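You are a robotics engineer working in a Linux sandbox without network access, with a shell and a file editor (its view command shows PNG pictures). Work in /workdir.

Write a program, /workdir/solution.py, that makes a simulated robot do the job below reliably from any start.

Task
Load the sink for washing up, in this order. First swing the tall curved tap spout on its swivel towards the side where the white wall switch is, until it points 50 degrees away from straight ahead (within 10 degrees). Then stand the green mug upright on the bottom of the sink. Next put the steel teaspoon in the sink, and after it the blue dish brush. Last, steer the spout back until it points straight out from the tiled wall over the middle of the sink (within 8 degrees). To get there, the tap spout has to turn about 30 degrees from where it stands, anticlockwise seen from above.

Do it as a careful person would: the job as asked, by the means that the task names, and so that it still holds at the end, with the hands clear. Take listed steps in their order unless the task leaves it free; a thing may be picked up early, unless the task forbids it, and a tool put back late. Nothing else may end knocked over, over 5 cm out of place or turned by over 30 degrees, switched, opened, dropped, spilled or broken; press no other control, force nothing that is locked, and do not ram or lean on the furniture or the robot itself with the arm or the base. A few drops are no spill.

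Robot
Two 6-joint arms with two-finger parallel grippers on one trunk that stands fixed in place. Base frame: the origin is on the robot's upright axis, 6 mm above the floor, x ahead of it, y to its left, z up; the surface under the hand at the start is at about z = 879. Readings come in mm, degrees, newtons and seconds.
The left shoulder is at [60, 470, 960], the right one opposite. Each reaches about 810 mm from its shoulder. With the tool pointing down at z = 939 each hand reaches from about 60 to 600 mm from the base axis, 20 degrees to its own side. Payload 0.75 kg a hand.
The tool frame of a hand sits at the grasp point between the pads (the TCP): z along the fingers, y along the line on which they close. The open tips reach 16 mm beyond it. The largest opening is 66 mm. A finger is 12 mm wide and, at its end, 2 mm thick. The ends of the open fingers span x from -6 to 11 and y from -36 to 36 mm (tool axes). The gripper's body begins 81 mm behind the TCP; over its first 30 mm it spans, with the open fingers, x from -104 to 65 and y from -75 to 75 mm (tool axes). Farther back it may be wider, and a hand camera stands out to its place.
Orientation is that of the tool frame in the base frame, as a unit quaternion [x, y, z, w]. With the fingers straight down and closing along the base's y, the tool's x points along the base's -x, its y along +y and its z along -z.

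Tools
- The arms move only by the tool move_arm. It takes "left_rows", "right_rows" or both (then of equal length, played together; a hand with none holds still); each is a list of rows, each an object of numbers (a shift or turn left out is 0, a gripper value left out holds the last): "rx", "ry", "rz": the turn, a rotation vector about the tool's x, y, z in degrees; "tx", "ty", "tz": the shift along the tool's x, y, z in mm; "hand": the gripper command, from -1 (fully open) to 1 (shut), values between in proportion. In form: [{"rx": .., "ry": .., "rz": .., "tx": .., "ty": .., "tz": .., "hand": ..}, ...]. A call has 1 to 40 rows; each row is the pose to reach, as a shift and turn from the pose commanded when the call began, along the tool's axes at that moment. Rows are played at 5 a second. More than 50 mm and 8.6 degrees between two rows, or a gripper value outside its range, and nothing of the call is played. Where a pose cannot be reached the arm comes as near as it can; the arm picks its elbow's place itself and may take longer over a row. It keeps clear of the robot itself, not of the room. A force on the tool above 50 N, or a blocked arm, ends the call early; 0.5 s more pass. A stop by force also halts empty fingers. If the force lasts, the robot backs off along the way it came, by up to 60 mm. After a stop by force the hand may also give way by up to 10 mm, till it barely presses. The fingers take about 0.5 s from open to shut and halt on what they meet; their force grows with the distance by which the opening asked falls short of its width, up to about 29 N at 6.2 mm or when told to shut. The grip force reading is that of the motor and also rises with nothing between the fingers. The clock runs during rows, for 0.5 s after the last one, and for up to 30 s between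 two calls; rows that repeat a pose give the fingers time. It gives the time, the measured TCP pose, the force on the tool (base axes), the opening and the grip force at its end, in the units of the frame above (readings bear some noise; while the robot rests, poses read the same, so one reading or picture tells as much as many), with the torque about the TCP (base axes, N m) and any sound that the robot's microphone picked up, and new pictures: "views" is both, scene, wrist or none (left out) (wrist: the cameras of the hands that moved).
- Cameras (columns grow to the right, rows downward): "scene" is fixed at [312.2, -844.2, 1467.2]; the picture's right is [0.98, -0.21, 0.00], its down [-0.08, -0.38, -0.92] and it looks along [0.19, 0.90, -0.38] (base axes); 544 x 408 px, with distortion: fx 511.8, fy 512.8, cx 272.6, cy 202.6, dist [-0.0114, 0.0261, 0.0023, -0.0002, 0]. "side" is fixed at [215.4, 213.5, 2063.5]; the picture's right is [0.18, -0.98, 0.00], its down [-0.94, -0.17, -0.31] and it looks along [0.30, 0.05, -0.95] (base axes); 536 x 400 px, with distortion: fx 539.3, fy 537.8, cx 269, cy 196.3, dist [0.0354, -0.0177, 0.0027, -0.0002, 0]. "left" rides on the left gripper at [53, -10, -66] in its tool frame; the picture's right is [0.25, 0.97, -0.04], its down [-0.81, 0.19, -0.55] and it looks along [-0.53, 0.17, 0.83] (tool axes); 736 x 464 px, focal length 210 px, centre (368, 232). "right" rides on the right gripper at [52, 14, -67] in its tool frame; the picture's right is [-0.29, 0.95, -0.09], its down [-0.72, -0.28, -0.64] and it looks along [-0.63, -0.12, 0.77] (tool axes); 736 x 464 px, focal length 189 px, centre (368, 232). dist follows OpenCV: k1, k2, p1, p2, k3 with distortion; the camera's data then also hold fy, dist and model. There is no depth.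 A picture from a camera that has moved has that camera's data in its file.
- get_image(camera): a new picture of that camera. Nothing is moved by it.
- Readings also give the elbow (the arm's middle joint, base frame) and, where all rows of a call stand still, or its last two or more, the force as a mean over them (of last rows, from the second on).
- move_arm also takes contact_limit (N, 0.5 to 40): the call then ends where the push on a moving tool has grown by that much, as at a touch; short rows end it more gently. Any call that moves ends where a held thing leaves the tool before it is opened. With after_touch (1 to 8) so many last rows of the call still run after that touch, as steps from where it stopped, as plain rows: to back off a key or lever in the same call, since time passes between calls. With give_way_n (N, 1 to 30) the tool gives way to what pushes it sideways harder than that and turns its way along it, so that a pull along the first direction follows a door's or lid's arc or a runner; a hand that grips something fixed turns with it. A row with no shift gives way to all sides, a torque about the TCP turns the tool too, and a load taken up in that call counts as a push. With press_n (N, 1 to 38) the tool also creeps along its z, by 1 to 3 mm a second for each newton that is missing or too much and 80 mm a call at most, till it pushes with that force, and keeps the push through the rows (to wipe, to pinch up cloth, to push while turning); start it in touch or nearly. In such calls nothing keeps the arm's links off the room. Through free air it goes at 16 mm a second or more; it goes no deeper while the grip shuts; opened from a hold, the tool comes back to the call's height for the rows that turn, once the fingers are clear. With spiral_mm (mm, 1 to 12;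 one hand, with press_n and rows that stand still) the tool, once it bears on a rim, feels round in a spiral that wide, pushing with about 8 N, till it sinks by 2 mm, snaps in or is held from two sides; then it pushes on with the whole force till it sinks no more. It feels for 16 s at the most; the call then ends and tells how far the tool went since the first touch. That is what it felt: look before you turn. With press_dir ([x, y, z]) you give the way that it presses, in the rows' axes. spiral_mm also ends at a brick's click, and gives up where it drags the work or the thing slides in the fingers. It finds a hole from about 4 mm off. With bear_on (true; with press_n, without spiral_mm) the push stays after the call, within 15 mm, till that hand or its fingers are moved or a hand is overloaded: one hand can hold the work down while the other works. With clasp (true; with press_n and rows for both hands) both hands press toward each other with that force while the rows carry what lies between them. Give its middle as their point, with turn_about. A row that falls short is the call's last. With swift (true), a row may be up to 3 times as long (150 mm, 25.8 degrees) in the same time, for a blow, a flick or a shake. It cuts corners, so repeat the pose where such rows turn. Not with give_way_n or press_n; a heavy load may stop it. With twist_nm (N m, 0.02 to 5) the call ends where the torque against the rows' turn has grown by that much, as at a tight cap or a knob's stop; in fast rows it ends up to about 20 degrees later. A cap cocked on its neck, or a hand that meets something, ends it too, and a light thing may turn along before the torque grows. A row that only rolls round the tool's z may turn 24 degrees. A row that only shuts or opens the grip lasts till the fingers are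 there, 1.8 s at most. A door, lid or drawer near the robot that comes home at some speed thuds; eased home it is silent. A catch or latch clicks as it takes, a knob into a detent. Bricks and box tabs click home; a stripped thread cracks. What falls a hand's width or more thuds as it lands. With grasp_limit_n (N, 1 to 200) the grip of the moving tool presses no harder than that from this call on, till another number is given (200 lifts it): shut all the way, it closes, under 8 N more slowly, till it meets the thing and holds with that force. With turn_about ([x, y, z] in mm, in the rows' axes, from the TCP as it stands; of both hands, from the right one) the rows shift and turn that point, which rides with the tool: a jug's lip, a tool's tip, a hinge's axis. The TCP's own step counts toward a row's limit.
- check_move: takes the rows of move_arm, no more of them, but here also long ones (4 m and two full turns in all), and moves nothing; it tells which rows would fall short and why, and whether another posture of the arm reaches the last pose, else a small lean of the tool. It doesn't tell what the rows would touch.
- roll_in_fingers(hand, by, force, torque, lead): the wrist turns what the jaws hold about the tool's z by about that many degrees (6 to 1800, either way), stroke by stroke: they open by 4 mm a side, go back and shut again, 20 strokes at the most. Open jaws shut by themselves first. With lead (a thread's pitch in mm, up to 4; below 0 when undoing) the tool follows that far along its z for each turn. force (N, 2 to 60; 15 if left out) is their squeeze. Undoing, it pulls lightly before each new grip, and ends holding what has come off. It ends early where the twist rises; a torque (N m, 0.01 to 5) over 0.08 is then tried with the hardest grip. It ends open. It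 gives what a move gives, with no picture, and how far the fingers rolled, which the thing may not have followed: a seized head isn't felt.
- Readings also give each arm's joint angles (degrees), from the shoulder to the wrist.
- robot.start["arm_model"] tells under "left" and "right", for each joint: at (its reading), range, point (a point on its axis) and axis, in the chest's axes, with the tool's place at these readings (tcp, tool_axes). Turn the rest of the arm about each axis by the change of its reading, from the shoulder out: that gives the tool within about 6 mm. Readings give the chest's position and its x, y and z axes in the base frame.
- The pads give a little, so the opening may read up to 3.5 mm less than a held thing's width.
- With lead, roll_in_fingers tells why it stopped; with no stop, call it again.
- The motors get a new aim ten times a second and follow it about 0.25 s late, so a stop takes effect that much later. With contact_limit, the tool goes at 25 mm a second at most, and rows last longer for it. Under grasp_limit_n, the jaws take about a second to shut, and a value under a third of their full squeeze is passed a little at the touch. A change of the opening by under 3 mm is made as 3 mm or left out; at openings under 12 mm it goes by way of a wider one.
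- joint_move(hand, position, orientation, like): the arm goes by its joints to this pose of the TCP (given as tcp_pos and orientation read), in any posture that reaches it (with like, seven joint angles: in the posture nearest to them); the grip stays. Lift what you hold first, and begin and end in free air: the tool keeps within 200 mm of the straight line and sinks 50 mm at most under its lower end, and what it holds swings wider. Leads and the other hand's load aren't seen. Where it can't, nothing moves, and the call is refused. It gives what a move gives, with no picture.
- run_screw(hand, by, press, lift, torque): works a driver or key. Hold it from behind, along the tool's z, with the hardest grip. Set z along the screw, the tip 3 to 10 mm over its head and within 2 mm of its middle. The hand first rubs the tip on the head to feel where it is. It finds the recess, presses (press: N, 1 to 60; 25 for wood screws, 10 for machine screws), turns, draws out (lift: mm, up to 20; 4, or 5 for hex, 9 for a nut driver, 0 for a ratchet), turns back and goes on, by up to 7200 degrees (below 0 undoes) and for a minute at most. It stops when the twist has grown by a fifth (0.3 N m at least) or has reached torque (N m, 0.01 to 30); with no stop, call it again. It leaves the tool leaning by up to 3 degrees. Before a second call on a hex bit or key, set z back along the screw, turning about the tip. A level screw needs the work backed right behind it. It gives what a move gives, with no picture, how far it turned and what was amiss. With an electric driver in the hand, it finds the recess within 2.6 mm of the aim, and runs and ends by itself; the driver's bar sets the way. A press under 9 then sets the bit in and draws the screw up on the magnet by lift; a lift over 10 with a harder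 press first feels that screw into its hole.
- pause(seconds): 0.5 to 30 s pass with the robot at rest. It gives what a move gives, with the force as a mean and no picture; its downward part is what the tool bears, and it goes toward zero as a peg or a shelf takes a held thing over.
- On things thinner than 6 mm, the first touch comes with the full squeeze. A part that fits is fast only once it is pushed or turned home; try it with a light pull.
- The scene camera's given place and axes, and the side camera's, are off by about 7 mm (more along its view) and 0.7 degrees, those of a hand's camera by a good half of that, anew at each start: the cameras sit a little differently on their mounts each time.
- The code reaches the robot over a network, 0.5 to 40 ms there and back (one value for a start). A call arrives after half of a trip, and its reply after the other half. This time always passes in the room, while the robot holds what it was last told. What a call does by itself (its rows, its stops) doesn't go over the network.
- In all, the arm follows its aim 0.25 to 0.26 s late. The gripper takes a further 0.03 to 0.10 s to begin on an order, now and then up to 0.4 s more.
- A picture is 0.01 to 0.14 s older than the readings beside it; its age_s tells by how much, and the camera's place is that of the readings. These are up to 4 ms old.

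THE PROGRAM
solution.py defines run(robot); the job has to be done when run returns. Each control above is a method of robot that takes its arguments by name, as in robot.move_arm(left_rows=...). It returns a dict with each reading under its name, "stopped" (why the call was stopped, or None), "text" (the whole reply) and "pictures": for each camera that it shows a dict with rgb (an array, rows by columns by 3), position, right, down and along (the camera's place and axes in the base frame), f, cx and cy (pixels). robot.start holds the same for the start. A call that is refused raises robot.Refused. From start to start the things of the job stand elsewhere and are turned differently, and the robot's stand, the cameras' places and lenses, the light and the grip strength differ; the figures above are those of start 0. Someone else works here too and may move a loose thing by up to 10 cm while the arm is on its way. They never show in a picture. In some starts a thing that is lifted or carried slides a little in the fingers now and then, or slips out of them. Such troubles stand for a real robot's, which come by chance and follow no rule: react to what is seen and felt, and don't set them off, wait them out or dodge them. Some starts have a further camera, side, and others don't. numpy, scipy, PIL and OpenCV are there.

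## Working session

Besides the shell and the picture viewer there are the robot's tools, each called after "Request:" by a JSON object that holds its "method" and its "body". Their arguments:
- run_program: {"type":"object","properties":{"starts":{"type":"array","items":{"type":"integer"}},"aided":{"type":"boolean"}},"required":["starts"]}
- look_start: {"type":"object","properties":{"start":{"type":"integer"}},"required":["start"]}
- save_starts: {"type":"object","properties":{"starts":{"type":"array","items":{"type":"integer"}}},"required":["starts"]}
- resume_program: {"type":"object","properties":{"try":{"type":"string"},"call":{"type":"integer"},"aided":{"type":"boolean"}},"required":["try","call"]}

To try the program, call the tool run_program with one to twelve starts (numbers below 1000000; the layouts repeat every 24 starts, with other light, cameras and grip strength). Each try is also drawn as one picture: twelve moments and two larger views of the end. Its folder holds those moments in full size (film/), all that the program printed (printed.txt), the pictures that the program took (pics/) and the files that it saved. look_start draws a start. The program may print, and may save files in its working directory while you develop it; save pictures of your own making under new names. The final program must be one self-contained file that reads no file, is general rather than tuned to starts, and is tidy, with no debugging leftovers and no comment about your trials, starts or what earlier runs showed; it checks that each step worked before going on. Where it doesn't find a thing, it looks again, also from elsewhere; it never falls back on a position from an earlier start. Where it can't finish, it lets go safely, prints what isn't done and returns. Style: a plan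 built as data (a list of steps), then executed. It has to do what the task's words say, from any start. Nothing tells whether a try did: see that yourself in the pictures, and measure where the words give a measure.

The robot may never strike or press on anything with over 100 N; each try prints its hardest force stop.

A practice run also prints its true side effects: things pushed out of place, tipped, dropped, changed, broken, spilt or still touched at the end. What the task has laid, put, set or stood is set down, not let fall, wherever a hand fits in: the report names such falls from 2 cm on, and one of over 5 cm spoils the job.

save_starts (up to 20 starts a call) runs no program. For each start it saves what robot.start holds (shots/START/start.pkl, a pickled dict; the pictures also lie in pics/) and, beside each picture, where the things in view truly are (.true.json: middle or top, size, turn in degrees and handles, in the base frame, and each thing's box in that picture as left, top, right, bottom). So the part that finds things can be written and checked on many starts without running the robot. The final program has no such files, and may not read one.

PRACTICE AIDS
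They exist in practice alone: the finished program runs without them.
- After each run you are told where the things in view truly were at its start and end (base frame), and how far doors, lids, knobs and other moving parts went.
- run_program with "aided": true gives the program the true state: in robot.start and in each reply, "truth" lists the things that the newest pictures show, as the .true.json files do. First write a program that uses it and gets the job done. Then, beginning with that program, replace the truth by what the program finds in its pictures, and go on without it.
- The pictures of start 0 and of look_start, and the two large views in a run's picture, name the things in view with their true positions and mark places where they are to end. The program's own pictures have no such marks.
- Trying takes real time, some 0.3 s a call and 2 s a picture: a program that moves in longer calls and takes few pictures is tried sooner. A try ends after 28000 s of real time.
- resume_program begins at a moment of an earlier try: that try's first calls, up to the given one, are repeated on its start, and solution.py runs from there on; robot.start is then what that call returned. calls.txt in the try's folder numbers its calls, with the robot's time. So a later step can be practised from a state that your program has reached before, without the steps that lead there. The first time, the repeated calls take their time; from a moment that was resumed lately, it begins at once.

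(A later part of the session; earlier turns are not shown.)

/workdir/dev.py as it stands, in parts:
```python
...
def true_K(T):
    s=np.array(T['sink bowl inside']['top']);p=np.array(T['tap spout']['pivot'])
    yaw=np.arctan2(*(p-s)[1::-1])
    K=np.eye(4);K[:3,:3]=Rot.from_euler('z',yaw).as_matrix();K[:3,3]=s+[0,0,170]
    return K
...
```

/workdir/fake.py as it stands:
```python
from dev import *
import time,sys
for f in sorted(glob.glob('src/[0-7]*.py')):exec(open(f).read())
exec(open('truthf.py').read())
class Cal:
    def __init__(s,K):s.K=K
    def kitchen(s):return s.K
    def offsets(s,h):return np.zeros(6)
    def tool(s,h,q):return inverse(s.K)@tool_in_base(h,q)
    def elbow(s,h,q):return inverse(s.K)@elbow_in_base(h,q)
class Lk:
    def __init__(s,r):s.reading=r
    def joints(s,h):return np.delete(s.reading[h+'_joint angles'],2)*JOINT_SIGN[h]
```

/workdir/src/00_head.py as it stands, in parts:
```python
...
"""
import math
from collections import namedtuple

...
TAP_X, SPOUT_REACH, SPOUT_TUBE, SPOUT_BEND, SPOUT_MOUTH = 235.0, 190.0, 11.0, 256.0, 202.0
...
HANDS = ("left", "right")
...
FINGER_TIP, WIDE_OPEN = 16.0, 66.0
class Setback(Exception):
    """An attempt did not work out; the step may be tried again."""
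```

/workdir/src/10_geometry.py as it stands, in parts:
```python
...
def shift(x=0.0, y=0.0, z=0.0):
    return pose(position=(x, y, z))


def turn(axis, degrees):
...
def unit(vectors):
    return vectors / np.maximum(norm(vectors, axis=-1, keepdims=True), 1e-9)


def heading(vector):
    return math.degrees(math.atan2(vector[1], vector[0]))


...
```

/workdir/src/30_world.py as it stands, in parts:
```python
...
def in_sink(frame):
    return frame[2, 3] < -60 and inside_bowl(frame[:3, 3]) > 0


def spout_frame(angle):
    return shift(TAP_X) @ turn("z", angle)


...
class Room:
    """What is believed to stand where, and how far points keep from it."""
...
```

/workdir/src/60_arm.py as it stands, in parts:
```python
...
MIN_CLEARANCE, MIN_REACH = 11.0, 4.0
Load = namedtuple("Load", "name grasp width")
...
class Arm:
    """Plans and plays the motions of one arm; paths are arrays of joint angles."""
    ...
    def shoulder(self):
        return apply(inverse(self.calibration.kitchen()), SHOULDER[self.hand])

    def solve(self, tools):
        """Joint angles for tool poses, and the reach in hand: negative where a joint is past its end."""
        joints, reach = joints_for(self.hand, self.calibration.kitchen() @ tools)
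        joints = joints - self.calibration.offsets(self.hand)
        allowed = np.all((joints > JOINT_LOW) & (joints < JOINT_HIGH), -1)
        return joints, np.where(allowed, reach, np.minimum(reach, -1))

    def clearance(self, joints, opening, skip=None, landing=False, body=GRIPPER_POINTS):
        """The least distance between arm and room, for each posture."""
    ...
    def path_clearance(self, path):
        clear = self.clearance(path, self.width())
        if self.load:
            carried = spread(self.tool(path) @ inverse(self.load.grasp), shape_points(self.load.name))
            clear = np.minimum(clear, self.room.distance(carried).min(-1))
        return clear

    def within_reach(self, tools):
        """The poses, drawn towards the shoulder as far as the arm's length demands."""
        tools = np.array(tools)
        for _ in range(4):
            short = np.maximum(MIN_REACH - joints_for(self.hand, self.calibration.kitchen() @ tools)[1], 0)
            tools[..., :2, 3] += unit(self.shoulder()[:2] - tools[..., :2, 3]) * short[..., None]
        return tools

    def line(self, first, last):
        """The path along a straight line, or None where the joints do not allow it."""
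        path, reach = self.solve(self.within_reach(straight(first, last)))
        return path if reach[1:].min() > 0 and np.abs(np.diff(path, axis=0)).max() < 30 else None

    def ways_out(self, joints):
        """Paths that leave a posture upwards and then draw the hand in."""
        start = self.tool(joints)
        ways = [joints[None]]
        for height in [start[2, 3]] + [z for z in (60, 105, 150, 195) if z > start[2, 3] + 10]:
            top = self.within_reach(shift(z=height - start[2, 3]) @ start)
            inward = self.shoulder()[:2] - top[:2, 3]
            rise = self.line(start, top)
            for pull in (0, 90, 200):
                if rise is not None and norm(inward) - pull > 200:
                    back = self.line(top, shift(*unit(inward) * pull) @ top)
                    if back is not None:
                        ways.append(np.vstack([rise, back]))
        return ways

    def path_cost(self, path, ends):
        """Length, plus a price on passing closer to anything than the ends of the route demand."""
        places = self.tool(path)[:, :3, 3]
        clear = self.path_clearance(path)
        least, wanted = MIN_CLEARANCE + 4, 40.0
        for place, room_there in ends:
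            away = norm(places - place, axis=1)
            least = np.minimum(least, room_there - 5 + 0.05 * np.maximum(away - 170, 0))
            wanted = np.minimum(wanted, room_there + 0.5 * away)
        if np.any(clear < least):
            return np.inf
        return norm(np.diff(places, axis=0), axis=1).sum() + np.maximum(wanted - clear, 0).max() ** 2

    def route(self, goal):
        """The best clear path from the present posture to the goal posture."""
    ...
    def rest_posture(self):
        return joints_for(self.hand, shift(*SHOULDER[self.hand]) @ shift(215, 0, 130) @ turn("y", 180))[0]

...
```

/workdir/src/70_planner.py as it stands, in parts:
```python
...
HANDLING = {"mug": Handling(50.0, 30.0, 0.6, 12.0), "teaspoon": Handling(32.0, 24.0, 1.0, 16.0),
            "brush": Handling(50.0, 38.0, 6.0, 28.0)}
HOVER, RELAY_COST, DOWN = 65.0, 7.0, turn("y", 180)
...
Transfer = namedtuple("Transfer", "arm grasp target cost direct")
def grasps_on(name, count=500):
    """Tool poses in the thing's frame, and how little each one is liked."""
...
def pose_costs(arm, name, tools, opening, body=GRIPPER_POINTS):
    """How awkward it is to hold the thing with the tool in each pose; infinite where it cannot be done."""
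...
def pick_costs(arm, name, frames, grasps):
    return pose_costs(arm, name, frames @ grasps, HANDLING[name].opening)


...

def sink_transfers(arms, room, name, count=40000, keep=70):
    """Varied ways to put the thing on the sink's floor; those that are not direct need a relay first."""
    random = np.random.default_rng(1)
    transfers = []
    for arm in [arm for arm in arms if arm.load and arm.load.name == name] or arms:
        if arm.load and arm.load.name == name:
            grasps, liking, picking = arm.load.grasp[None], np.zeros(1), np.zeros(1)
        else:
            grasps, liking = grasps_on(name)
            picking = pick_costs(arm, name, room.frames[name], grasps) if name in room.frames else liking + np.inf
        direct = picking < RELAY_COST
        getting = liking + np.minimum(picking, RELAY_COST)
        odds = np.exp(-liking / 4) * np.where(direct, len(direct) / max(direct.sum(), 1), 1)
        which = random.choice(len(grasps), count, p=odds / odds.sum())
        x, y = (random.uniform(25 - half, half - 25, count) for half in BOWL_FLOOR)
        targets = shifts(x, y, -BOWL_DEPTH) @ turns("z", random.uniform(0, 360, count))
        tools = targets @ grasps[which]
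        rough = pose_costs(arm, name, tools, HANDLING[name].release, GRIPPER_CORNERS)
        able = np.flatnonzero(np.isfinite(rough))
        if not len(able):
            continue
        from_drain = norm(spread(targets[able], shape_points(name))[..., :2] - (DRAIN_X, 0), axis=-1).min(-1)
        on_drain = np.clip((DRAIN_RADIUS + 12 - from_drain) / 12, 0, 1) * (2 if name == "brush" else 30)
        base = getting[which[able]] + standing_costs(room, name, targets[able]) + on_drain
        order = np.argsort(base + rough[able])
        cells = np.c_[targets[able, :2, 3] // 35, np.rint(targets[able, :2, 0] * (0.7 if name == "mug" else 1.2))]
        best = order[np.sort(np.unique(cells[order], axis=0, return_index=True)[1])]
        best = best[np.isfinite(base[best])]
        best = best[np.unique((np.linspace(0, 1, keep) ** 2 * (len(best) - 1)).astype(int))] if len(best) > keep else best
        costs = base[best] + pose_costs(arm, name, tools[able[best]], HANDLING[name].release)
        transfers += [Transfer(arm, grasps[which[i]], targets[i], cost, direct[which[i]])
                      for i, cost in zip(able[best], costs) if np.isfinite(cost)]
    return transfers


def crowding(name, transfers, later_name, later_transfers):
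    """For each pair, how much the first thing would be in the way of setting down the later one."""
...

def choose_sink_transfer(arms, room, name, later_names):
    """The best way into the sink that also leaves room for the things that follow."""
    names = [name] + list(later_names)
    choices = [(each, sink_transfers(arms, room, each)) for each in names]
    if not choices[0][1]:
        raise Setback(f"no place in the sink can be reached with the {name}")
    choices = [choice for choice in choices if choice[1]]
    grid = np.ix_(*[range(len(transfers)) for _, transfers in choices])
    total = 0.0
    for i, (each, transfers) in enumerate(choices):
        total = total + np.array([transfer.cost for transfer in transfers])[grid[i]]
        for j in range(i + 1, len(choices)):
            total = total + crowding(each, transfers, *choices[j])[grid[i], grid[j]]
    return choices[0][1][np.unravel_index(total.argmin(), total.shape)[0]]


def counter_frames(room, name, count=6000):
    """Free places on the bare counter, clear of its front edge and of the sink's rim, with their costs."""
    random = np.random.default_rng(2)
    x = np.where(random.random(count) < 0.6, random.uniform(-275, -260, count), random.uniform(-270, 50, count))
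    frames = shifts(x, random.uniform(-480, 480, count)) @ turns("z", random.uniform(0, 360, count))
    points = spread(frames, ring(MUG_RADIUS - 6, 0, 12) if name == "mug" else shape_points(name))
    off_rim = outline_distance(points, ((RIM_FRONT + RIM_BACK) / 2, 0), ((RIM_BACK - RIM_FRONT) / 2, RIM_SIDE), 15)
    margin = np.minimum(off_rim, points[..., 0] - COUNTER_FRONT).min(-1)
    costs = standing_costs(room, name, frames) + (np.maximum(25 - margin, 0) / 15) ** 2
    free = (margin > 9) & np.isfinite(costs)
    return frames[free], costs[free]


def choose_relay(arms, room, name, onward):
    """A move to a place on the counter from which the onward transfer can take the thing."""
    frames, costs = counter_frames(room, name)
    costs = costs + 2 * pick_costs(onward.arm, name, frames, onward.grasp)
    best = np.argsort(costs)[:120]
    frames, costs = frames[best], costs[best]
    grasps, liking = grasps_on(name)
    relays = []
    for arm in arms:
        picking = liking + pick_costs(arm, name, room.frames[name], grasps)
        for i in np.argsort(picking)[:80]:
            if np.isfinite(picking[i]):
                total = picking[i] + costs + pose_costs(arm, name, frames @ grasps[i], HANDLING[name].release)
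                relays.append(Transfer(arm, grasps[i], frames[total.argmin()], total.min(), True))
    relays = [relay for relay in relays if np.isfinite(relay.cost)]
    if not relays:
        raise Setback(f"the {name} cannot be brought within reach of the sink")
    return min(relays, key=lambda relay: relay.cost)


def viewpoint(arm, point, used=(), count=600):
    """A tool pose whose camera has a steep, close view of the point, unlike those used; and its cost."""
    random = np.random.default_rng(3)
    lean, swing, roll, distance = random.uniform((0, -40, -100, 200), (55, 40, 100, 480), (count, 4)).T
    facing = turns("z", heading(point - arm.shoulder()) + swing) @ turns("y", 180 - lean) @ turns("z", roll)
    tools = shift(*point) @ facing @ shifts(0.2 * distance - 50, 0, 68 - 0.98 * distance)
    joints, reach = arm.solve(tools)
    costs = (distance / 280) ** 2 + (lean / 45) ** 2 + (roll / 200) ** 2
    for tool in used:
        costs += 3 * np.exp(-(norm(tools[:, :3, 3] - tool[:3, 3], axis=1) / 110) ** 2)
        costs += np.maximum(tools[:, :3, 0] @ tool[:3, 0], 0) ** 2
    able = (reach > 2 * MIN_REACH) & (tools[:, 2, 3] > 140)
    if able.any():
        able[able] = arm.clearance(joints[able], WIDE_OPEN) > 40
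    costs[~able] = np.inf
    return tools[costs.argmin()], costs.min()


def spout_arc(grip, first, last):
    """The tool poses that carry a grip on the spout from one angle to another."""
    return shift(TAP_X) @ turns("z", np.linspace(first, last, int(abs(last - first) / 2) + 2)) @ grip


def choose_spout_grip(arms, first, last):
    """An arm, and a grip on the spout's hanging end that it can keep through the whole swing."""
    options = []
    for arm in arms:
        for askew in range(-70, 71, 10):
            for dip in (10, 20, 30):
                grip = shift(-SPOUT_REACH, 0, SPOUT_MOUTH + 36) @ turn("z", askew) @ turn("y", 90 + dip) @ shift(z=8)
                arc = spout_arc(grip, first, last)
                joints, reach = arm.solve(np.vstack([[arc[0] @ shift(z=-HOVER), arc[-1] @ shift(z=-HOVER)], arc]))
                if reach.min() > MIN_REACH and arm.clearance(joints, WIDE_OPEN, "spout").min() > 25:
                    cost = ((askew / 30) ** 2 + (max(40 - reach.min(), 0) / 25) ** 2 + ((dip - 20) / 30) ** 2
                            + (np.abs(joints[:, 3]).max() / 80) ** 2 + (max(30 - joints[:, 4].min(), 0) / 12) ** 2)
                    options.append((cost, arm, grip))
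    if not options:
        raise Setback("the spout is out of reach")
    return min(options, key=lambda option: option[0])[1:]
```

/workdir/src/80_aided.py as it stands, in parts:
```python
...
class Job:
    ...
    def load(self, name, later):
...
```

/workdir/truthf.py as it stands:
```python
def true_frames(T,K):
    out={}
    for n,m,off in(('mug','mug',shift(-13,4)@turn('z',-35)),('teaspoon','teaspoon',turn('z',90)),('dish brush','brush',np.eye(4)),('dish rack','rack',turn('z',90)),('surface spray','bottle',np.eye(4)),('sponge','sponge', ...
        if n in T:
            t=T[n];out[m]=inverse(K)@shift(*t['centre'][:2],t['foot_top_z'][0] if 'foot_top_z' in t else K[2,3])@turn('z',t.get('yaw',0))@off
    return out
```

```bash
cd /workdir && python - <<'E'
s=open('src/70_planner.py').read()
i=s.index('def choose_spout_grip')
s=s[:i]+'''def choose_spout_grip(arms, first, goal):
    """An arm, a grip on the spout's hanging end, and the angle to which that one grip can carry it."""
    options = []
    for arm, askew, dip in itertools.product(arms, range(-80, 81, 10), (10, 20, 30)):
        grip = shift(-SPOUT_REACH, 0, SPOUT_MOUTH + 36) @ turn("z", askew) @ turn("y", 90 + dip) @ shift(z=8)
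        for share, penalty in ((1.0, 0), (0.75, 7), (0.5, 8), (0.25, 12)):
            last = first + share * (goal - first)
            arc = spout_arc(grip, first, last)
            joints, reach = arm.solve(np.vstack([arc[[0, -1]] @ shift(z=-HOVER), arc]))
            if reach.min() > MIN_REACH and arm.clearance(joints, WIDE_OPEN, "spout").min() > 25:
                cost = ((askew / 40) ** 2 + (max(40 - reach.min(), 0) / 20) ** 2 + ((dip - 20) / 30) ** 2
                        + (np.abs(joints[:, 3]).max() / 80) ** 2 + (max(30 - joints[:, 4].min(), 0) / 12) ** 2)
                options.append((cost + penalty, arm, grip, last))
    if not options:
        raise Setback("the spout is out of reach")
    return min(options, key=lambda option: option[0])[1:]


'''
open('src/70_planner.py','w').write(s)
s=open('src/00_head.py').read().replace('import math\n','import itertools\nimport math\n')
open('src/00_head.py','w').write(s)
E
cat > sp_test.py <<'E'
from fake import *
L=sorted(range(24),key=lambda s:true_K(load(s)[1])[1,3])
def test(tag,st,K,F):
    room=Room();room.frames.update(F)
    arms=[Arm(h,Lk(st),Cal(K),room) for h in HANDS]
    o=f'{tag} {K[:3,3]} {heading(K[:2,0]):4.0f} ';t0=time.time()
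    for a,g in((20,50),(50,0)):
        try:
            for k in range(4):
                room.frames['spout']=spout_frame(a)
                arm,grip,e=choose_spout_grip(arms,a,g)
                arc=spout_arc(grip,a,e);j,r=arm.solve(arc)
                o+=f' {arm.hand[0]}->{e:.0f} ask{heading(grip[:3,2]):.0f} r{r.min():.0f} j4:{j[0,3]:.0f},{j[-1,3]:.0f} j5>{j[:,4].min():.0f}'
                arm.aim=arm.rest_posture();arm.route(arm.solve(arc[0]@shift(z=-HOVER))[0])
                room.frames['spout']=spout_frame(e);arm.aim=arm.solve(arc[-1]@shift(z=-HOVER))[0];arm.route(arm.rest_posture())
                a=e
                if a==g:break
        except Setback as ex:o+=f' FAIL {ex}'
        o+=' |'
    print(o,round(time.time()-t0,1))
for s in L:
    st,T=load(s);K=true_K(T);test(s,st,K,true_frames(T,K))
for x,y in((540,100),(540,150),(540,200),(580,0),(580,100),(580,200),(620,0),(620,300)):
    test('syn',st,shift(x,y,880),true_frames(T,K))
E
python sp_test.py; python plan_test.py 21
```

```text
22 [ 552. -233.  890.]    0  r->50 ask0 r41 j4:7,52 j5>26 | r->0 ask0 r41 j4:52,-44 j5>26 | 0.7
9 [ 608. -226.  885.]    6  r->50 ask-40 r25 j4:-45,12 j5>36 | r->0 ask-20 r29 j4:53,-63 j5>15 | 0.6
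4 [ 643. -199.  883.]   -5  r->50 ask-20 r36 j4:-54,41 j5>18 | r->0 ask-10 r10 j4:51,-57 j5>17 | 0.5
23 [ 606. -197.  894.]   -6  r->50 ask-10 r35 j4:-29,36 j5>32 | r->0 ask0 r19 j4:44,-43 j5>32 | 0.6
1 [ 603. -172.  885.]   -7  r->50 ask-10 r42 j4:-34,35 j5>31 | r->0 ask0 r20 j4:43,-44 j5>30 | 0.6
8 [ 563. -166.  895.]   -1  r->50 ask-10 r49 j4:-30,40 j5>30 | r->0 ask0 r33 j4:46,-44 j5>29 | 0.7
13 [ 561. -157.  885.]   -3  r->50 ask-10 r62 j4:-35,39 j5>28 | r->0 ask0 r46 j4:47,-47 j5>27 | 0.7
12 [ 616. -136.  878.]    7  r->50 ask-30 r24 j4:-56,27 j5>21 | r->12 ask-30 r16 j4:27,-58 j5>21 r->0 ask20 r24 j4:23,-5 j5>38 | 0.7
10 [ 611. -124.  877.]   -1  r->50 ask-20 r21 j4:-39,20 j5>35 | r->0 ask0 r17 j4:55,-55 j5>16 | 0.5
5 [ 589. -118.  876.]   -4  r->50 ask-10 r41 j4:-36,32 j5>30 | r->0 ask10 r10 j4:46,-38 j5>30 | 0.6
17 [ 585. -118.  890.]   -1  r->50 ask-20 r36 j4:-41,19 j5>34 | r->0 ask0 r29 j4:58,-58 j5>16 | 0.6
7 [ 590. -116.  875.]   -4  r->50 ask-10 r40 j4:-36,32 j5>31 | r->0 ask10 r9 j4:46,-38 j5>31 | 0.6
20 [ 561. -114.  884.]   -5  r->50 ask0 r50 j4:-26,43 j5>29 | r->0 ask10 r33 j4:48,-41 j5>29 | 0.6
15 [ 544. -111.  877.]    1  r->50 ask-10 r57 j4:-36,39 j5>27 | r->0 ask0 r39 j4:46,-47 j5>27 | 0.6
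11 [583. -95. 892.]    1  r->50 ask-20 r25 j4:-39,18 j5>37 | r->0 ask0 r18 j4:55,-55 j5>17 | 0.5
6 [573. -80. 882.]    5  r->50 ask-20 r19 j4:-37,22 j5>36 | r->0 ask0 r14 j4:55,-55 j5>16 | 0.5
19 [589. -71. 884.]    0  r->50 ask-10 r35 j4:-50,45 j5>18 | r->12 ask-10 r29 j4:45,-55 j5>18 r->0 ask30 r38 j4:35,-15 j5>21 | 0.7
21 [542. -70. 875.]   -2  r->50 ask0 r53 j4:-30,41 j5>28 | r->0 ask10 r27 j4:48,-42 j5>28 | 0.5
2 [536.  53. 880.]    1  r->50 ask0 r24 j4:-44,42 j5>21 | r->25 ask0 r27 j4:42,-37 j5>21 l->0 ask-60 r7 j4:18,-53 j5>23 | 0.6
0 [570. 254. 879.]   -0  l->50 ask-70 r19 j4:-62,25 j5>19 | l->0 ask-70 r19 j4:25,-69 j5>19 | 0.4
18 [534. 272. 876.]    3  l->50 ask-70 r27 j4:-43,22 j5>30 | l->0 ask-70 r27 j4:22,-58 j5>30 | 0.5
3 [604. 346. 879.]    7  l->50 ask-70 r20 j4:-63,20 j5>20 | l->0 ask-70 r20 j4:20,-69 j5>20 | 0.4
16 [563. 353. 882.]    3  l->50 ask-60 r29 j4:-40,27 j5>29 | l->0 ask-60 r29 j4:27,-57 j5>29 | 0.5
14 [537. 406. 892.]    5  l->50 ask-40 r37 j4:-7,46 j5>25 | l->0 ask-40 r37 j4:46,-52 j5>25 | 0.5
syn [540. 100. 880.]    0  r->35 ask20 r6 j4:-7,32 j5>31 r->50 ask-10 r10 j4:-31,11 j5>29 | r->38 ask-10 r12 j4:11,-26 j5>29 r->28 ask10 r14 j4:21,-8 j5>29 l->0 ask-60 r24 j4:22,-61 j5>20 | 0.8
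syn [540. 150. 880.]    0  l->35 ask-40 r19 j4:88,71 j5>21 l->42 ask-60 r18 j4:68,61 j5>18 l->46 ask-70 r14 j4:50,49 j5>18 l->48 ask-70 r6 j4:49,47 j5>25 | FAIL the spout is out of reach | 0.7
syn [540. 200. 880.]    0  l->50 ask-80 r17 j4:-64,13 j5>22 | l->0 ask-80 r17 j4:13,-69 j5>22 | 0.3
syn [580.   0. 880.]    0  r->50 ask-10 r15 j4:-48,32 j5>22 | r->25 ask-10 r24 j4:32,-43 j5>22 r->0 ask30 r5 j4:46,-20 j5>26 | 0.5
syn [580. 100. 880.]    0  l->28 ask-80 r11 j4:-65,-48 j5>26 FAIL the spout is out of reach | FAIL the spout is out of reach | 0.2
syn [580. 200. 880.]    0  l->35 ask-60 r30 j4:-37,21 j5>19 l->42 ask-50 r7 j4:69,60 j5>25 l->46 ask-60 r4 j4:56,51 j5>25 l->48 ask-70 r7 j4:38,38 j5>20 | FAIL the spout is out of reach | 0.7
syn [620.   0. 880.]    0  r->50 ask-10 r5 j4:-57,45 j5>12 | r->25 ask-10 r9 j4:45,-56 j5>12 r->6 ask20 r5 j4:51,-33 j5>14 FAIL the spout is out of reach | 0.5
syn [620. 300. 880.]    0  l->35 ask-50 r40 j4:-36,26 j5>18 l->42 ask-40 r16 j4:74,66 j5>26 l->46 ask-50 r15 j4:64,60 j5>25 l->50 ask-60 r11 j4:50,49 j5>19 | FAIL the spout is out of reach | 0.8
21: l(39,112) lean27/0 c2.8 | l(-83,116) lean6/2 c3.0 | FAIL no clear way for the right arm |  5
```

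```bash
cd /workdir && sed -i 's/range(-80, 81, 10), (10, 20, 30)/range(-100, 101, 10), (0, 10, 20, 30)/' src/70_planner.py && python sp_test.py | tail -14; cat > t.py <<'E'
from fake import *
s=21
st,T=load(s);K=true_K(T);room=Room();room.frames.update(true_frames(T,K));room.frames['spout']=spout_frame(50)
arms=[Arm(h,Lk(st),Cal(K),room) for h in HANDS]
n='brush'
t=choose_sink_transfer(arms,room,n,[]);a=t.arm
print(t.direct,room.frames[n][:3,3],room.frames['rack'][:3,3],a.shoulder())
g=room.frames[n]@t.grasp;h=a.within_reach(g@shift(z=-HOVER));print(a.solve(g),a.solve(h),a.solve(shift(z=25)@g),a.rest_posture())
for x in (g,h,shift(z=25)@g,shift(z=60)@g): print(a.clearance(a.solve(x)[0][None],66),a.clearance(a.solve(x)[0][None],66,'brush',True))
print(a.clearance(a.rest_posture()[None],66))
a.aim=a.rest_posture();print(len(a.route(a.solve(h)[0])))
del room.frames[n];a.load=Load(n,t.grasp,5);a.aim=a.solve(shift(z=25)@g)[0]
print(a.solve(shift(z=25)@t.target@t.grasp),t.target[:3,3]);print(len(a.route(a.solve(shift(z=25)@t.target@t.grasp)[0])))
E
python t.py
```

```text
2 [536.  53. 880.]    1  r->50 ask0 r24 j4:-44,42 j5>21 | r->25 ask0 r27 j4:42,-37 j5>21 l->0 ask-60 r7 j4:18,-53 j5>23 | 0.9
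0 [570. 254. 879.]   -0  l->50 ask-70 r19 j4:-62,25 j5>19 | l->0 ask-70 r19 j4:25,-69 j5>19 | 0.6
18 [534. 272. 876.]    3  l->50 ask-70 r27 j4:-43,22 j5>30 | l->0 ask-70 r27 j4:22,-58 j5>30 | 0.7
3 [604. 346. 879.]    7  l->50 ask-70 r20 j4:-63,20 j5>20 | l->0 ask-70 r20 j4:20,-69 j5>20 | 0.6
16 [563. 353. 882.]    3  l->50 ask-60 r29 j4:-40,27 j5>29 | l->0 ask-60 r29 j4:27,-57 j5>29 | 0.7
14 [537. 406. 892.]    5  l->50 ask-40 r37 j4:-7,46 j5>25 | l->0 ask-40 r37 j4:46,-52 j5>25 | 0.8
syn [540. 100. 880.]    0  r->35 ask20 r6 j4:-7,32 j5>31 r->50 ask-10 r10 j4:-31,11 j5>29 | r->38 ask-10 r12 j4:11,-26 j5>29 l->0 ask-90 r13 j4:-43,-78 j5>23 | 0.8
syn [540. 150. 880.]    0  l->50 ask-100 r4 j4:-78,-37 j5>26 | l->12 ask-100 r4 j4:-37,-78 j5>26 l->0 ask-20 r47 j4:42,26 j5>32 | 0.9
syn [540. 200. 880.]    0  l->50 ask-80 r17 j4:-64,13 j5>22 | l->0 ask-80 r17 j4:13,-69 j5>22 | 0.5
syn [580.   0. 880.]    0  r->50 ask-10 r15 j4:-48,32 j5>22 | r->25 ask-10 r24 j4:32,-43 j5>22 r->0 ask30 r5 j4:46,-20 j5>26 | 0.6
syn [580. 100. 880.]    0  l->28 ask-40 r8 j4:102,81 j5>24 FAIL the spout is out of reach | FAIL the spout is out of reach | 0.3
syn [580. 200. 880.]    0  l->50 ask-100 r9 j4:-90,-76 j5>23 | l->12 ask-100 r9 j4:-76,-89 j5>23 l->0 ask-20 r47 j4:36,13 j5>30 | 0.8
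syn [620.   0. 880.]    0  r->50 ask-10 r5 j4:-57,45 j5>12 | r->25 ask-10 r9 j4:45,-56 j5>12 r->6 ask20 r5 j4:51,-33 j5>14 r->0 ask50 r5 j4:77,64 j5>18 | 0.7
syn [620. 300. 880.]    0  l->50 ask-90 r11 j4:-77,-49 j5>26 | l->12 ask-90 r5 j4:-49,-77 j5>26 l->0 ask-10 r50 j4:37,13 j5>30 | 0.9Traceback (most recent call last):
  File "/workdir/t.py", line 7, in <module>
    print(t.direct,room.frames[n][:3,3],room.frames['rack'][:3,3],a.shoulder())
                                        ~~~~~~~~~~~^^^^^^^^
KeyError: 'rack'
```

```bash
cd /workdir && sed -i "s/room.frames\['rack'\]\[:3,3\],//" t.py && python t.py
```

```text
True [ -43.9 -380.2    0. ] [-464.6 -420.1   84.9]
(array([  0.9,  17.2,  99.1,   3.5,  62. , -77.7]), array(169.4)) (array([  0.4,  12.6,  92.7,   3.2,  73. , -77.5]), array(146.9)) (array([  0.9,  15.3,  96.7,   3.3,  66.2, -77.4]), array(161.)) [  0.  -27.  110.2   0.   96.8   0. ]
[8.4] [53.4]
[43.8] [118.3]
[25.] [78.4]
[39.3] [113.4]
[121.8]
45
(array([ 43.9,  61.9,  47.1,  -0. ,  67.4, -15.7]), array(29.5)) [ -55.4    9.5 -170. ]
63
```

```bash
cd /workdir && cat > t.py <<'E'
from fake import *
s=21
st,T=load(s);K=true_K(T);room=Room();room.frames.update(true_frames(T,K));room.frames['spout']=spout_frame(50)
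arms=[Arm(h,Lk(st),Cal(K),room) for h in HANDS]
room.frames['mug']=choose_sink_transfer(arms,room,'mug',['teaspoon','brush']).target
room.frames['teaspoon']=choose_sink_transfer(arms,room,'teaspoon',['brush']).target
n='brush'
t=choose_sink_transfer(arms,room,n,[]);a=t.arm
print(t.direct,room.frames[n][:3,3],a.shoulder())
g=room.frames[n]@t.grasp;h=a.within_reach(g@shift(z=-HOVER));print(a.solve(g),a.solve(h),a.solve(shift(z=25)@g),a.rest_posture())
a.aim=a.rest_posture();print(len(a.route(a.solve(h)[0])))
del room.frames[n];a.load=Load(n,t.grasp,5);a.aim=a.solve(shift(z=25)@g)[0]
goal=a.solve(shift(z=25)@t.target@t.grasp)[0]
print(goal,t.target[:3,3],heading(t.target[:2,0]))
ends = [(a.tool(end)[:3, 3], a.path_clearance(end[None])[0]) for end in (a.aim, goal)];print(ends)
for e in(a.aim,goal):
  for w in a.ways_out(e):print(a.tool(w[-1])[:3,3],a.path_cost(w,ends),a.path_clearance(w)[::2])
E
python t.py
```

```text
True [ -43.9 -380.2    0. ] [-464.6 -420.1   84.9]
(array([  1.3,  19.5,  95.6,   2.2,  66.7, -76.6]), array(156.9)) (array([  1. ,  15.7,  88.1,   2.1,  78. , -76.4]), array(131.3)) (array([  1.3,  17.6,  93.3,   2.2,  70.9, -76.4]), array(148.7)) [  0.  -27.  110.2   0.   96.8   0. ]
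45
[30.4 57.  57.2  1.9 63.7 17.1] [  12.3 -107.  -170. ] 14.952178822917986
[(array([ -44.2, -385.6,   46.2]), np.float64(25.000000000000224)), (array([   7.3, -109. , -123.8]), np.float64(25.000000000000085))]
[ -44.2 -385.6   46.2] 0.0 [25.]
[ -44.2 -385.6   46.2] 0.0 [25. 25.]
[-133.9 -393.    46.2] 314.9999999999939 [25. 25. 25. 25. 25. 25.]
[-243.6 -402.    46.2] 424.9999999999938 [25. 25. 25. 25. 25. 25. 25. 25. 25. 25.]
[ -44.2 -385.6   60. ] 13.830710265626976 [25.  38.8 38.8]
[-133.9 -393.    60. ] 105.19794874853652 [25.  38.8 38.8 38.8 38.8 38.8]
[-243.6 -402.    60. ] 215.19794874853645 [25.  38.8 38.8 38.8 38.8 38.8 38.8 38.8 38.8 38.8 38.8]
[ -44.2 -385.6  105. ] 58.83071026562675 [25.  48.5 72.1 83.8]
[-133.9 -393.   105. ] 148.8307102656267 [25.  48.5 72.1 83.8 83.8 83.8 83.8 83.8]
[-243.6 -402.   105. ] 258.8307102656268 [25.  48.5 72.1 83.8 83.8 83.8 83.8 83.8 83.8 83.8 83.8 83.8]
[ -44.2 -385.6  150. ] 103.83071026562664 [ 25.   48.1  71.1  94.2 117.3 128.8]
[-133.9 -393.   150. ] 193.83071026562664 [ 25.   48.1  71.1  94.2 117.3 128.8 128.8 128.8 128.8 128.8]
[-243.6 -402.   150. ] 303.8307102656266 [ 25.   48.1  71.1  94.2 117.3 128.8 128.8 128.8 128.8 128.8 128.8 128.8 128.8 128.8]
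[ -44.2 -385.6  195. ] 148.83071026562686 [ 25.   47.9  70.8  93.7 116.6 139.5 146.4 141.7]
[-133.9 -393.   195. ] 238.8307102656267 [ 25.   47.9  70.8  93.7 116.6 139.5 146.4 141.7 140.  138.3 136.6 134.9]
[-243.6 -402.   195. ] 348.8307102656267 [ 25.   47.9  70.8  93.7 116.6 139.5 146.4 141.7 139.9 138.1 136.3 134.6 132.8 131.  129.3 127.5]
[   7.3 -109.  -123.8] 0.0 [25.]
[   7.3 -109.  -123.8] 7.483450091288606e-26 [25. 25.]
[ -67.8 -158.5 -123.8] inf [ 25.   25.   21.4   9.   -3.4 -15.8]
[-159.7 -219.1 -123.8] inf [  25.    25.    20.8    7.9   -5.1  -18.1  -37.3  -60.2  -83.5 -107. ]
[   7.3 -109.    60. ] inf [25.  35.7 37.7 43.7 47.4 49.3 48.5 26.   7.2  7.2]
[ -67.8 -158.5   60. ] inf [25.  35.7 37.7 43.7 47.4 49.3 48.5 26.   7.2 10.3 16.7 29.1 39.6]
[-159.7 -219.1   60. ] inf [25.  35.7 37.7 43.7 47.4 49.3 48.5 26.   7.2 10.4 17.1 31.  39.1 38.8 38.8 38.8 38.8 38.8]
[   7.3 -109.   105. ] inf [25.  35.7 37.7 43.6 47.4 49.3 49.1 26.6  7.4  6.9  6.9  6.9]
[ -67.8 -158.5  105. ] inf [25.  35.7 37.7 43.6 47.4 49.3 49.1 26.6  7.4  6.9  6.9 10.1 16.5 28.8 46.9]
[-159.7 -219.1  105. ] inf [25.  35.7 37.7 43.6 47.4 49.3 49.1 26.6  7.4  6.9  6.9 10.2 17.  30.7 50.  71.6 83.8 83.8 83.8 83.8]
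[  -7.  -118.4  150. ] inf [25.  35.  36.1 43.  52.7 55.9 44.  21.6 10.3 10.7 11.2 11.6 11.8]
[ -82.2 -168.   150. ] inf [25.  35.  36.1 43.  52.7 55.9 44.  21.6 10.3 10.7 11.2 11.6 11.8 18.7 33.1 52.  67. ]
[-174.  -228.5  150. ] inf [ 25.   35.   36.1  43.   52.7  55.9  44.   21.6  10.3  10.7  11.2  11.6  11.8  19.2  34.7  53.8  69.7  87.  106.5 127.3 128.8]
[ -27.5 -131.9  195. ] inf [25.  34.1 34.4 40.5 51.6 58.3 45.8 24.4 13.9 14.8 15.7 16.6 17.6 18.9 19.7]
[-102.6 -181.4  195. ] inf [25.  34.1 34.4 40.5 51.6 58.3 45.8 24.4 13.9 14.8 15.7 16.6 17.6 18.9 19.7 27.6 41.5 59.7 77.7]
[-194.4 -242.   195. ] inf [ 25.   34.1  34.4  40.5  51.6  58.3  45.8  24.4  13.9  14.8  15.7  16.6  17.6  18.9  19.7  28.1  43.   62.   81.2 102.  123.7 145.9 168.5]
```

```bash
cd /workdir && python - <<'E'
s=open('src/60_arm.py').read()
a=s.index('    def ways_out');b=s.index('    def path_cost')
s=s[:a]+'''    def ways_out(self, joints):
        """Paths that leave a posture upwards, plumb or at a slant, and then draw the hand in."""
        start = self.tool(joints)
        inward = self.shoulder()[:2] - start[:2, 3]
        heights = [z - start[2, 3] for z in (60, 105, 150, 195) if z > start[2, 3] + 10]
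        drifts = [(0, 0)] + ([unit(inward) * 55, (-55, 0), (0, 50), (0, -50)] if start[2, 3] < 0 else [])
        ways = [joints[None]]
        for drift, height in [((0, 0), 0)] + list(itertools.product(drifts, heights)):
            top = self.within_reach(shift(*drift, height) @ start)
            rise = self.line(start, top)
            for pull in (0, 90, 200):
                if rise is not None and norm(inward) - pull > 200 and (pull < 100 or not any(drift)):
                    back = self.line(top, shift(*unit(inward) * pull) @ top)
                    if back is not None:
                        ways.append(np.vstack([rise, back]))
        return ways

'''+s[b:]
open('src/60_arm.py','w').write(s)
s=open('src/70_planner.py').read()
s=s.replace('''        costs = base[best] + pose_costs(arm, name, tools[able[best]], HANDLING[name].release)
''','''        costs = base[best] + pose_costs(arm, name, tools[able[best]], HANDLING[name].release)
        overhead = arm.solve(arm.within_reach(shift(z=190) @ tools[able[best]]))[0]
        costs += (np.maximum(35 - arm.clearance(overhead, HANDLING[name].release, name), 0) / 22) ** 2
''')
open('src/70_planner.py','w').write(s)
E
grep -n "norm(inward) - pull" src/60_arm.py; (python plan_test.py $(seq 0 11) > o1.txt & python plan_test.py $(seq 12 23) > o2.txt; wait); cat o1.txt o2.txt
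```

```text
94:                if rise is not None and norm(inward) - pull > 200 and (pull < 100 or not any(drift)):
0: l(-70,-151) lean3/0 c0.4 | l(65,96) lean3/2 c0.3 | r(-261,-269) lean1/-1 c1.3 > l(-68,44) lean4/-1 c0.4 |  7
1: l(-267,161) lean0/0 c1.1 > r(-70,90) lean8/0 c0.3 | l(-270,147) lean2/-2 c0.9 > r(-72,-112) lean17/6 c2.0 | r(-2,-78) lean3/2 c0.5 |  8
2: l(86,131) lean6/0 c1.0 | l(-51,65) lean2/2 c0.7 | r(3,-94) lean15/5 c0.8 |  6
3: l(-92,-109) lean0/0 c0.1 | l(-65,102) lean4/-0 c0.4 | r(-266,-310) lean12/4 c0.7 > l(-26,49) lean3/2 c0.3 |  7
4: l(-269,230) lean1/0 c1.1 > r(-65,115) lean20/0 c0.7 | l(-274,204) lean22/4 c1.8 > r(-76,-10) lean14/2 c1.2 | r(-1,-113) lean9/0 c0.8 |  7
5: l(-67,106) lean21/0 c5.3 | l(-274,27) lean27/13 c3.8 > r(-77,-93) lean5/3 c0.6 | r(44,-89) lean14/-2 c1.5 |  6
6: l(-30,133) lean12/0 c0.7 | l(-270,147) lean2/-2 c0.7 > r(-71,-10) lean12/4 c1.6 | r(-9,-91) lean6/-6 c0.6 |  7
7: l(-76,73) lean27/0 c4.6 | l(-262,110) lean14/-1 c1.7 > r(-78,-81) lean5/5 c0.3 | r(26,-108) lean15/-6 c1.3 |  6
8: l(-268,126) lean0/0 c0.6 > r(-89,141) lean8/0 c0.3 | l(-275,144) lean1/-1 c0.2 > r(-45,11) lean14/-3 c0.6 | r(-15,-112) lean4/-1 c0.2 |  10
9: r(94,-91) lean28/0 c2.0 | l(-274,308) lean1/-1 c0.2 > r(-62,-118) lean6/-1 c0.2 | r(-73,61) lean7/3 c0.4 |  7
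10: l(-268,140) lean4/0 c1.4 > r(-75,87) lean19/0 c0.9 | l(-271,100) lean1/-0 c0.6 > r(-87,-59) lean9/9 c1.8 | r(-15,-112) lean4/-1 c0.2 |  7
11: l(-4,114) lean31/0 c1.7 | l(-274,74) lean21/8 c1.5 > r(-58,-14) lean6/-1 c0.4 | r(41,-89) lean15/-5 c0.7 |  6
12: r(18,121) lean45/0 c3.6 | l(-263,216) lean2/-2 c0.6 > r(-72,-110) lean7/-6 c0.6 | r(3,-91) lean9/5 c0.5 |  6
13: FAIL the mug cannot be brought within reach of the sink | l(-271,100) lean17/6 c1.3 > r(-31,73) lean9/0 c0.2 | r(-15,-112) lean4/-1 c0.2 |  8
14: l(34,142) lean5/0 c0.1 | l(48,-76) lean24/-14 c3.4 | l(-77,23) lean31/27 c6.7 |  7
15: l(-37,125) lean11/0 c0.9 | l(-270,147) lean2/-2 c0.5 > r(-72,-110) lean7/-6 c0.7 | r(-7,-64) lean2/-2 c0.4 |  7
16: l(1,130) lean5/0 c0.1 | l(-78,-105) lean5/-1 c0.3 | r(-266,-398) lean21/-4 c1.9 > l(12,-66) lean7/-2 c0.2 |  8
17: l(-57,152) lean27/0 c5.7 | l(-260,112) lean15/-2 c2.1 > r(-63,3) lean6/2 c1.4 | r(-15,-112) lean4/-1 c0.2 |  6
18: l(69,141) lean0/0 c0.1 | l(-44,75) lean12/-1 c1.0 | r(-262,-316) lean7/-1 c1.5 > l(-28,-53) lean4/-1 c0.1 |  9
19: l(-94,118) lean16/0 c3.8 | l(-273,48) lean6/-1 c0.3 > r(-15,-112) lean4/-0 c0.2 | r(-61,-5) lean11/2 c0.9 |  6
20: l(-5,110) lean33/0 c2.2 | l(-271,100) lean7/3 c1.5 > r(-71,-90) lean4/3 c0.3 | r(44,-89) lean14/-2 c1.5 |  7
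21: l(39,112) lean27/0 c2.8 | l(-83,116) lean6/2 c3.0 | r(-9,-91) lean6/-6 c0.6 |  6
22: r(-34,-129) lean17/0 c0.8 | l(-270,148) lean14/-2 c0.9 > r(-73,-14) lean9/-1 c0.6 | r(9,80) lean4/4 c0.5 |  9
23: l(-268,157) lean1/0 c0.9 > r(-81,96) lean5/0 c0.1 | l(-274,126) lean18/5 c1.5 > r(-71,-81) lean5/4 c0.3 | r(-15,-112) lean4/-1 c1.1 |  9
```

```bash
cd /workdir && cat > t.py <<'E'
from fake import *
s=13
st,T=load(s);K=true_K(T);room=Room();room.frames.update(true_frames(T,K));room.frames['spout']=spout_frame(50)
arms=[Arm(h,Lk(st),Cal(K),room) for h in HANDS]
print({k:(v[:2,3],round(heading(v[:2,0]))) for k,v in room.frames.items()},[a.shoulder() for a in arms])
t=choose_sink_transfer(arms,room,'mug',['teaspoon','brush']);print(t.arm.hand,t.target[:3,3],t.cost,t.direct,(t.target@t.grasp)[:3,2])
frames,costs=counter_frames(room,'mug');print(len(frames))
c=pick_costs(t.arm,'mug',frames,t.grasp);print(np.isfinite(c).sum(),np.percentile(frames[np.isfinite(c),1,3],[0,25,50,75,100]))
print(np.percentile(frames[np.argsort(c*2+costs)[:120],1,3],[0,25,50,75,100]))
g,l=grasps_on('mug')
for a in arms: print(np.isfinite(pick_costs(a,'mug',room.frames['mug'],g)).sum())
E
python t.py
```

```text
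{'tap': (array([235.,   0.]), 0), 'cupboards': (array([0., 0.]), 0), 'mug': (array([-82.4, 369.4]), -120), 'teaspoon': (array([ 61.9, 454.7]), 104), 'brush': (array([ -30.3, -368. ]), 180), 'bottle': (array([ 70.8, 730.6]), -54), 'sponge': (array([-119.3,  532.6]), 3), 'spout': (array([235.,   0.]), 50)} [array([-532.3,  600.6,   74.9]), array([-484.4, -338.1,   74.9])]
right [ -54.7 -131.  -170. ] 7.002536457443671 False [ 0.  0. -1.]
2784
1465 [-479.7 -382.4 -228.8  -17.2  218.5]
[-479.6 -447.2 -416.7 -352.4 -275.7]
391
0
```

```bash
cd /workdir && python - <<'E'
s=open('src/70_planner.py').read()
a=s.index('def choose_sink_transfer');b=s.index('def counter_frames')
s=s[:a]+'''def ranked_sink_transfers(arms, room, name, later_names):
    """The ways into the sink, best first, counting the room that each leaves for the things that follow."""
    choices = [(each, sink_transfers(arms, room, each)) for each in [name, *later_names]]
    if not choices[0][1]:
        return []
    choices = [choice for choice in choices if choice[1]]
    grid = np.ix_(*[range(len(transfers)) for _, transfers in choices])
    total = 0.0
    for i, (each, transfers) in enumerate(choices):
        total = total + np.array([transfer.cost for transfer in transfers])[grid[i]]
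        for j in range(i + 1, len(choices)):
            total = total + crowding(each, transfers, *choices[j])[grid[i], grid[j]]
    return [choices[0][1][i] for i in np.argsort(total.reshape(len(total), -1).min(1))]


'''+s[b:]
a=s.index('def choose_relay');b=s.index('def viewpoint')
s=s[:a]+'''def relays(arms, room, name, onward):
    """Moves to a place on the counter from which the onward transfer can take the thing, best first."""
    frames, costs = counter_frames(room, name)
    costs = costs + 2 * pick_costs(onward.arm, name, frames, onward.grasp)
    best = best_of_each_cell(np.c_[frames[:, :2, 3] // (60, 25), np.rint(frames[:, :2, 0] * 0.9)], costs)
    frames, costs = frames[best], costs[best]
    moves = []
    for arm in holding(arms, name) or arms:
        grasps, liking, picking = grasp_choices(arm, room, name)
        for i in np.argsort(liking + picking)[:60]:
            if len(frames) and np.isfinite(picking[i]):
                total = costs + pose_costs(arm, name, frames @ grasps[i], HANDLING[name].release)
                moves.append(Transfer(arm, grasps[i], frames[total.argmin()], liking[i] + picking[i] + total.min(), True))
    return sorted((move for move in moves if np.isfinite(move.cost)), key=lambda move: move.cost)


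def choose_transfer(arms, room, name, later_names):
    """The next move of a thing: into the sink, or else to where a hand can take it on from."""
    for transfer in ranked_sink_transfers(arms, room, name, later_names)[:12]:
        moves = [transfer] if transfer.direct else relays(arms, room, name, transfer)
        if moves:
            return moves[0]
    raise Setback(f"no way was found to bring the {name} into the sink")


'''+s[b:]
s=s.replace('''    for arm in [arm for arm in arms if arm.load and arm.load.name == name] or arms:
        if arm.load and arm.load.name == name:
            grasps, liking, picking = arm.load.grasp[None], np.zeros(1), np.zeros(1)
        else:
            grasps, liking = grasps_on(name)
            picking = pick_costs(arm, name, room.frames[name], grasps) if name in room.frames else liking + np.inf
''','''    for arm in holding(arms, name) or arms:
        grasps, liking, picking = grasp_choices(arm, room, name)
''')
s=s.replace('''        order = np.argsort(base + rough[able])
''','').replace('''        best = order[np.sort(np.unique(cells[order], axis=0, return_index=True)[1])]
        best = best[np.isfinite(base[best])]
''','''        best = best_of_each_cell(cells, base + rough[able])
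''')
s=s.replace('''def sink_transfers(''','''def best_of_each_cell(cells, costs):
    """The index of the cheapest possible member of each cell, cheapest first."""
    order = np.argsort(costs)
    best = order[np.sort(np.unique(cells[order], axis=0, return_index=True)[1])]
    return best[np.isfinite(costs[best])]


def holding(arms, name):
    return [arm for arm in arms if arm.load and arm.load.name == name]


def grasp_choices(arm, room, name):
    """Grasps, how little each is liked, and how awkward it is to take where the thing now is."""
    if holding([arm], name):
        return arm.load.grasp[None], np.zeros(1), np.zeros(1)
    grasps, liking = grasps_on(name)
    return grasps, liking, pick_costs(arm, name, room.frames[name], grasps) if name in room.frames else liking + np.inf


def sink_transfers(''',1)
open('src/70_planner.py','w').write(s)
E
cat > plan_test.py <<'E'
from fake import *
def d(t):
    tool=t.target@t.grasp;q,r=t.arm.solve(tool)
    return f"{t.arm.hand[0]}({t.target[0,3]:.0f},{t.target[1,3]:.0f}) lean{math.degrees(math.acos(-tool[2,2])):.0f}/{math.degrees(math.asin(tool[2,1])):.0f} c{t.cost:.1f}"
for s in map(int,sys.argv[1:]):
    st,T=load(s);K=true_K(T);room=Room();room.frames.update(true_frames(T,K));room.frames['spout']=spout_frame(50)
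    arms=[Arm(h,Lk(st),Cal(K),room) for h in HANDS];names=['mug','teaspoon','brush'];t0=time.time();o=f'{s}: '
    for i,n in enumerate(names):
        try:
            for k in range(3):
                t=choose_transfer(arms,room,n,names[i+1:]);dr=in_sink(t.target)
                a=t.arm;a.aim=a.rest_posture();g=room.frames[n]@t.grasp;a.route(a.solve(a.within_reach(g@shift(z=-HOVER)))[0])
                del room.frames[n];a.load=Load(n,t.grasp,5);a.aim=a.solve(shift(z=25)@g)[0]
                try:a.route(a.solve(shift(z=25)@t.target@t.grasp)[0])
                finally:a.load=None
                room.frames[n]=t.target;o+=d(t)+(' | ' if dr else ' > ')
                a.aim=a.solve(shift(z=55)@t.target@t.grasp)[0];a.route(a.rest_posture())
                if dr:break
        except Setback as e:o+=f'FAIL {e} | '
    print(o,round(time.time()-t0))
E
(python plan_test.py $(seq 0 11) > o1.txt & python plan_test.py $(seq 12 23) > o2.txt; wait); cat o1.txt o2.txt
```

```text
0: l(-70,-151) lean3/0 c0.4 | l(65,96) lean3/2 c0.3 | r(-261,-269) lean1/-1 c1.3 > l(-68,44) lean4/-1 c0.4 |  9
1: l(-268,157) lean2/0 c1.1 > r(-80,108) lean14/0 c0.4 | l(-274,126) lean2/-2 c1.0 > r(-78,-45) lean5/5 c0.4 | r(-12,-101) lean12/-1 c0.8 |  9
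2: l(86,131) lean6/0 c1.0 | l(-51,65) lean2/2 c0.7 | r(3,-94) lean15/5 c0.8 |  7
3: l(-92,-109) lean0/0 c0.1 | l(-65,102) lean4/-0 c0.4 | r(-262,-337) lean12/4 c0.7 > l(-19,50) lean7/2 c0.4 |  8
4: l(-269,230) lean1/0 c1.1 > r(-65,115) lean20/0 c0.7 | l(-263,164) lean22/4 c1.8 > r(-41,3) lean20/-5 c1.1 | r(-1,-113) lean9/0 c0.5 |  8
5: l(-67,106) lean21/0 c5.3 | l(-274,126) lean27/13 c3.8 > r(-75,-76) lean8/4 c0.7 | r(44,-89) lean14/-2 c1.5 |  6
6: l(-30,133) lean12/0 c0.7 | l(-262,110) lean2/-2 c0.7 > r(-76,5) lean3/3 c0.6 | r(-9,-91) lean6/-6 c0.4 |  7
7: l(-76,73) lean27/0 c4.6 | l(-262,110) lean14/-1 c1.7 > r(-78,-81) lean5/5 c0.3 | r(26,-108) lean15/-6 c1.3 |  7
8: l(-268,126) lean0/0 c0.6 > r(-89,141) lean8/0 c0.3 | l(-275,144) lean1/-1 c0.2 > r(-45,11) lean14/-3 c0.6 | r(-15,-112) lean4/-1 c0.2 |  12
9: r(94,-91) lean28/0 c2.0 | l(-269,309) lean1/-1 c0.2 > r(-49,-107) lean6/-1 c0.2 | r(-73,61) lean7/3 c0.4 |  8
10: l(-268,140) lean4/0 c1.4 > r(-75,87) lean19/0 c0.9 | l(-274,106) lean1/-1 c0.6 > r(47,-104) lean17/-9 c1.2 | r(-37,-73) lean8/-7 c2.6 |  8
11: l(-4,114) lean31/0 c1.7 | l(-268,98) lean21/8 c1.5 > r(-72,11) lean9/0 c0.6 | r(6,-101) lean3/3 c0.2 |  7
12: r(18,121) lean45/0 c3.6 | l(-263,216) lean2/-2 c0.6 > r(-72,-110) lean7/-6 c0.6 | r(3,-91) lean9/5 c0.5 |  7
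13: l(-268,75) lean1/0 c1.3 > r(82,-97) lean6/0 c1.9 | l(-270,147) lean14/-5 c1.8 > r(-78,-59) lean4/3 c0.4 | r(-40,87) lean14/2 c0.4 |  11
14: l(34,142) lean5/0 c0.1 | l(48,-76) lean24/-14 c3.4 | l(-77,23) lean31/27 c6.7 |  8
15: l(-37,125) lean11/0 c0.9 | l(-270,147) lean2/-2 c0.5 > r(-72,-110) lean7/-6 c0.7 | r(-7,-64) lean2/-2 c0.4 |  8
16: l(1,130) lean5/0 c0.1 | l(-78,-105) lean5/-1 c0.3 | r(-264,-397) lean21/-4 c1.9 > l(12,-66) lean7/-2 c0.2 |  8
17: l(-57,152) lean27/0 c5.7 | l(-262,110) lean15/-2 c2.1 > r(-67,-42) lean4/0 c0.1 | r(-15,-112) lean4/-1 c0.2 |  7
18: l(69,141) lean0/0 c0.1 | l(-44,75) lean12/-1 c1.0 | r(-263,-323) lean7/-1 c1.5 > l(-25,-80) lean3/3 c0.1 |  9
19: l(-94,118) lean16/0 c3.8 | l(-269,94) lean6/-1 c0.3 > r(-48,-110) lean4/-0 c0.1 | r(-61,-5) lean11/2 c0.9 |  7
20: l(-5,110) lean33/0 c2.2 | l(-275,144) lean7/3 c1.5 > r(-72,-10) lean11/-3 c1.4 | r(-15,-112) lean4/-1 c0.4 |  8
21: l(39,112) lean27/0 c2.8 | l(-83,116) lean6/2 c3.0 | r(-9,-91) lean6/-6 c0.6 |  7
22: r(-34,-129) lean17/0 c0.8 | l(-270,147) lean14/-2 c0.9 > r(-76,35) lean6/4 c0.4 | r(5,122) lean17/6 c1.3 |  9
23: l(-267,153) lean1/0 c0.9 > r(-74,132) lean14/0 c0.5 | l(-272,108) lean18/5 c3.4 > r(-67,-42) lean4/0 c0.2 | r(-15,-112) lean4/-1 c0.3 |  9
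```

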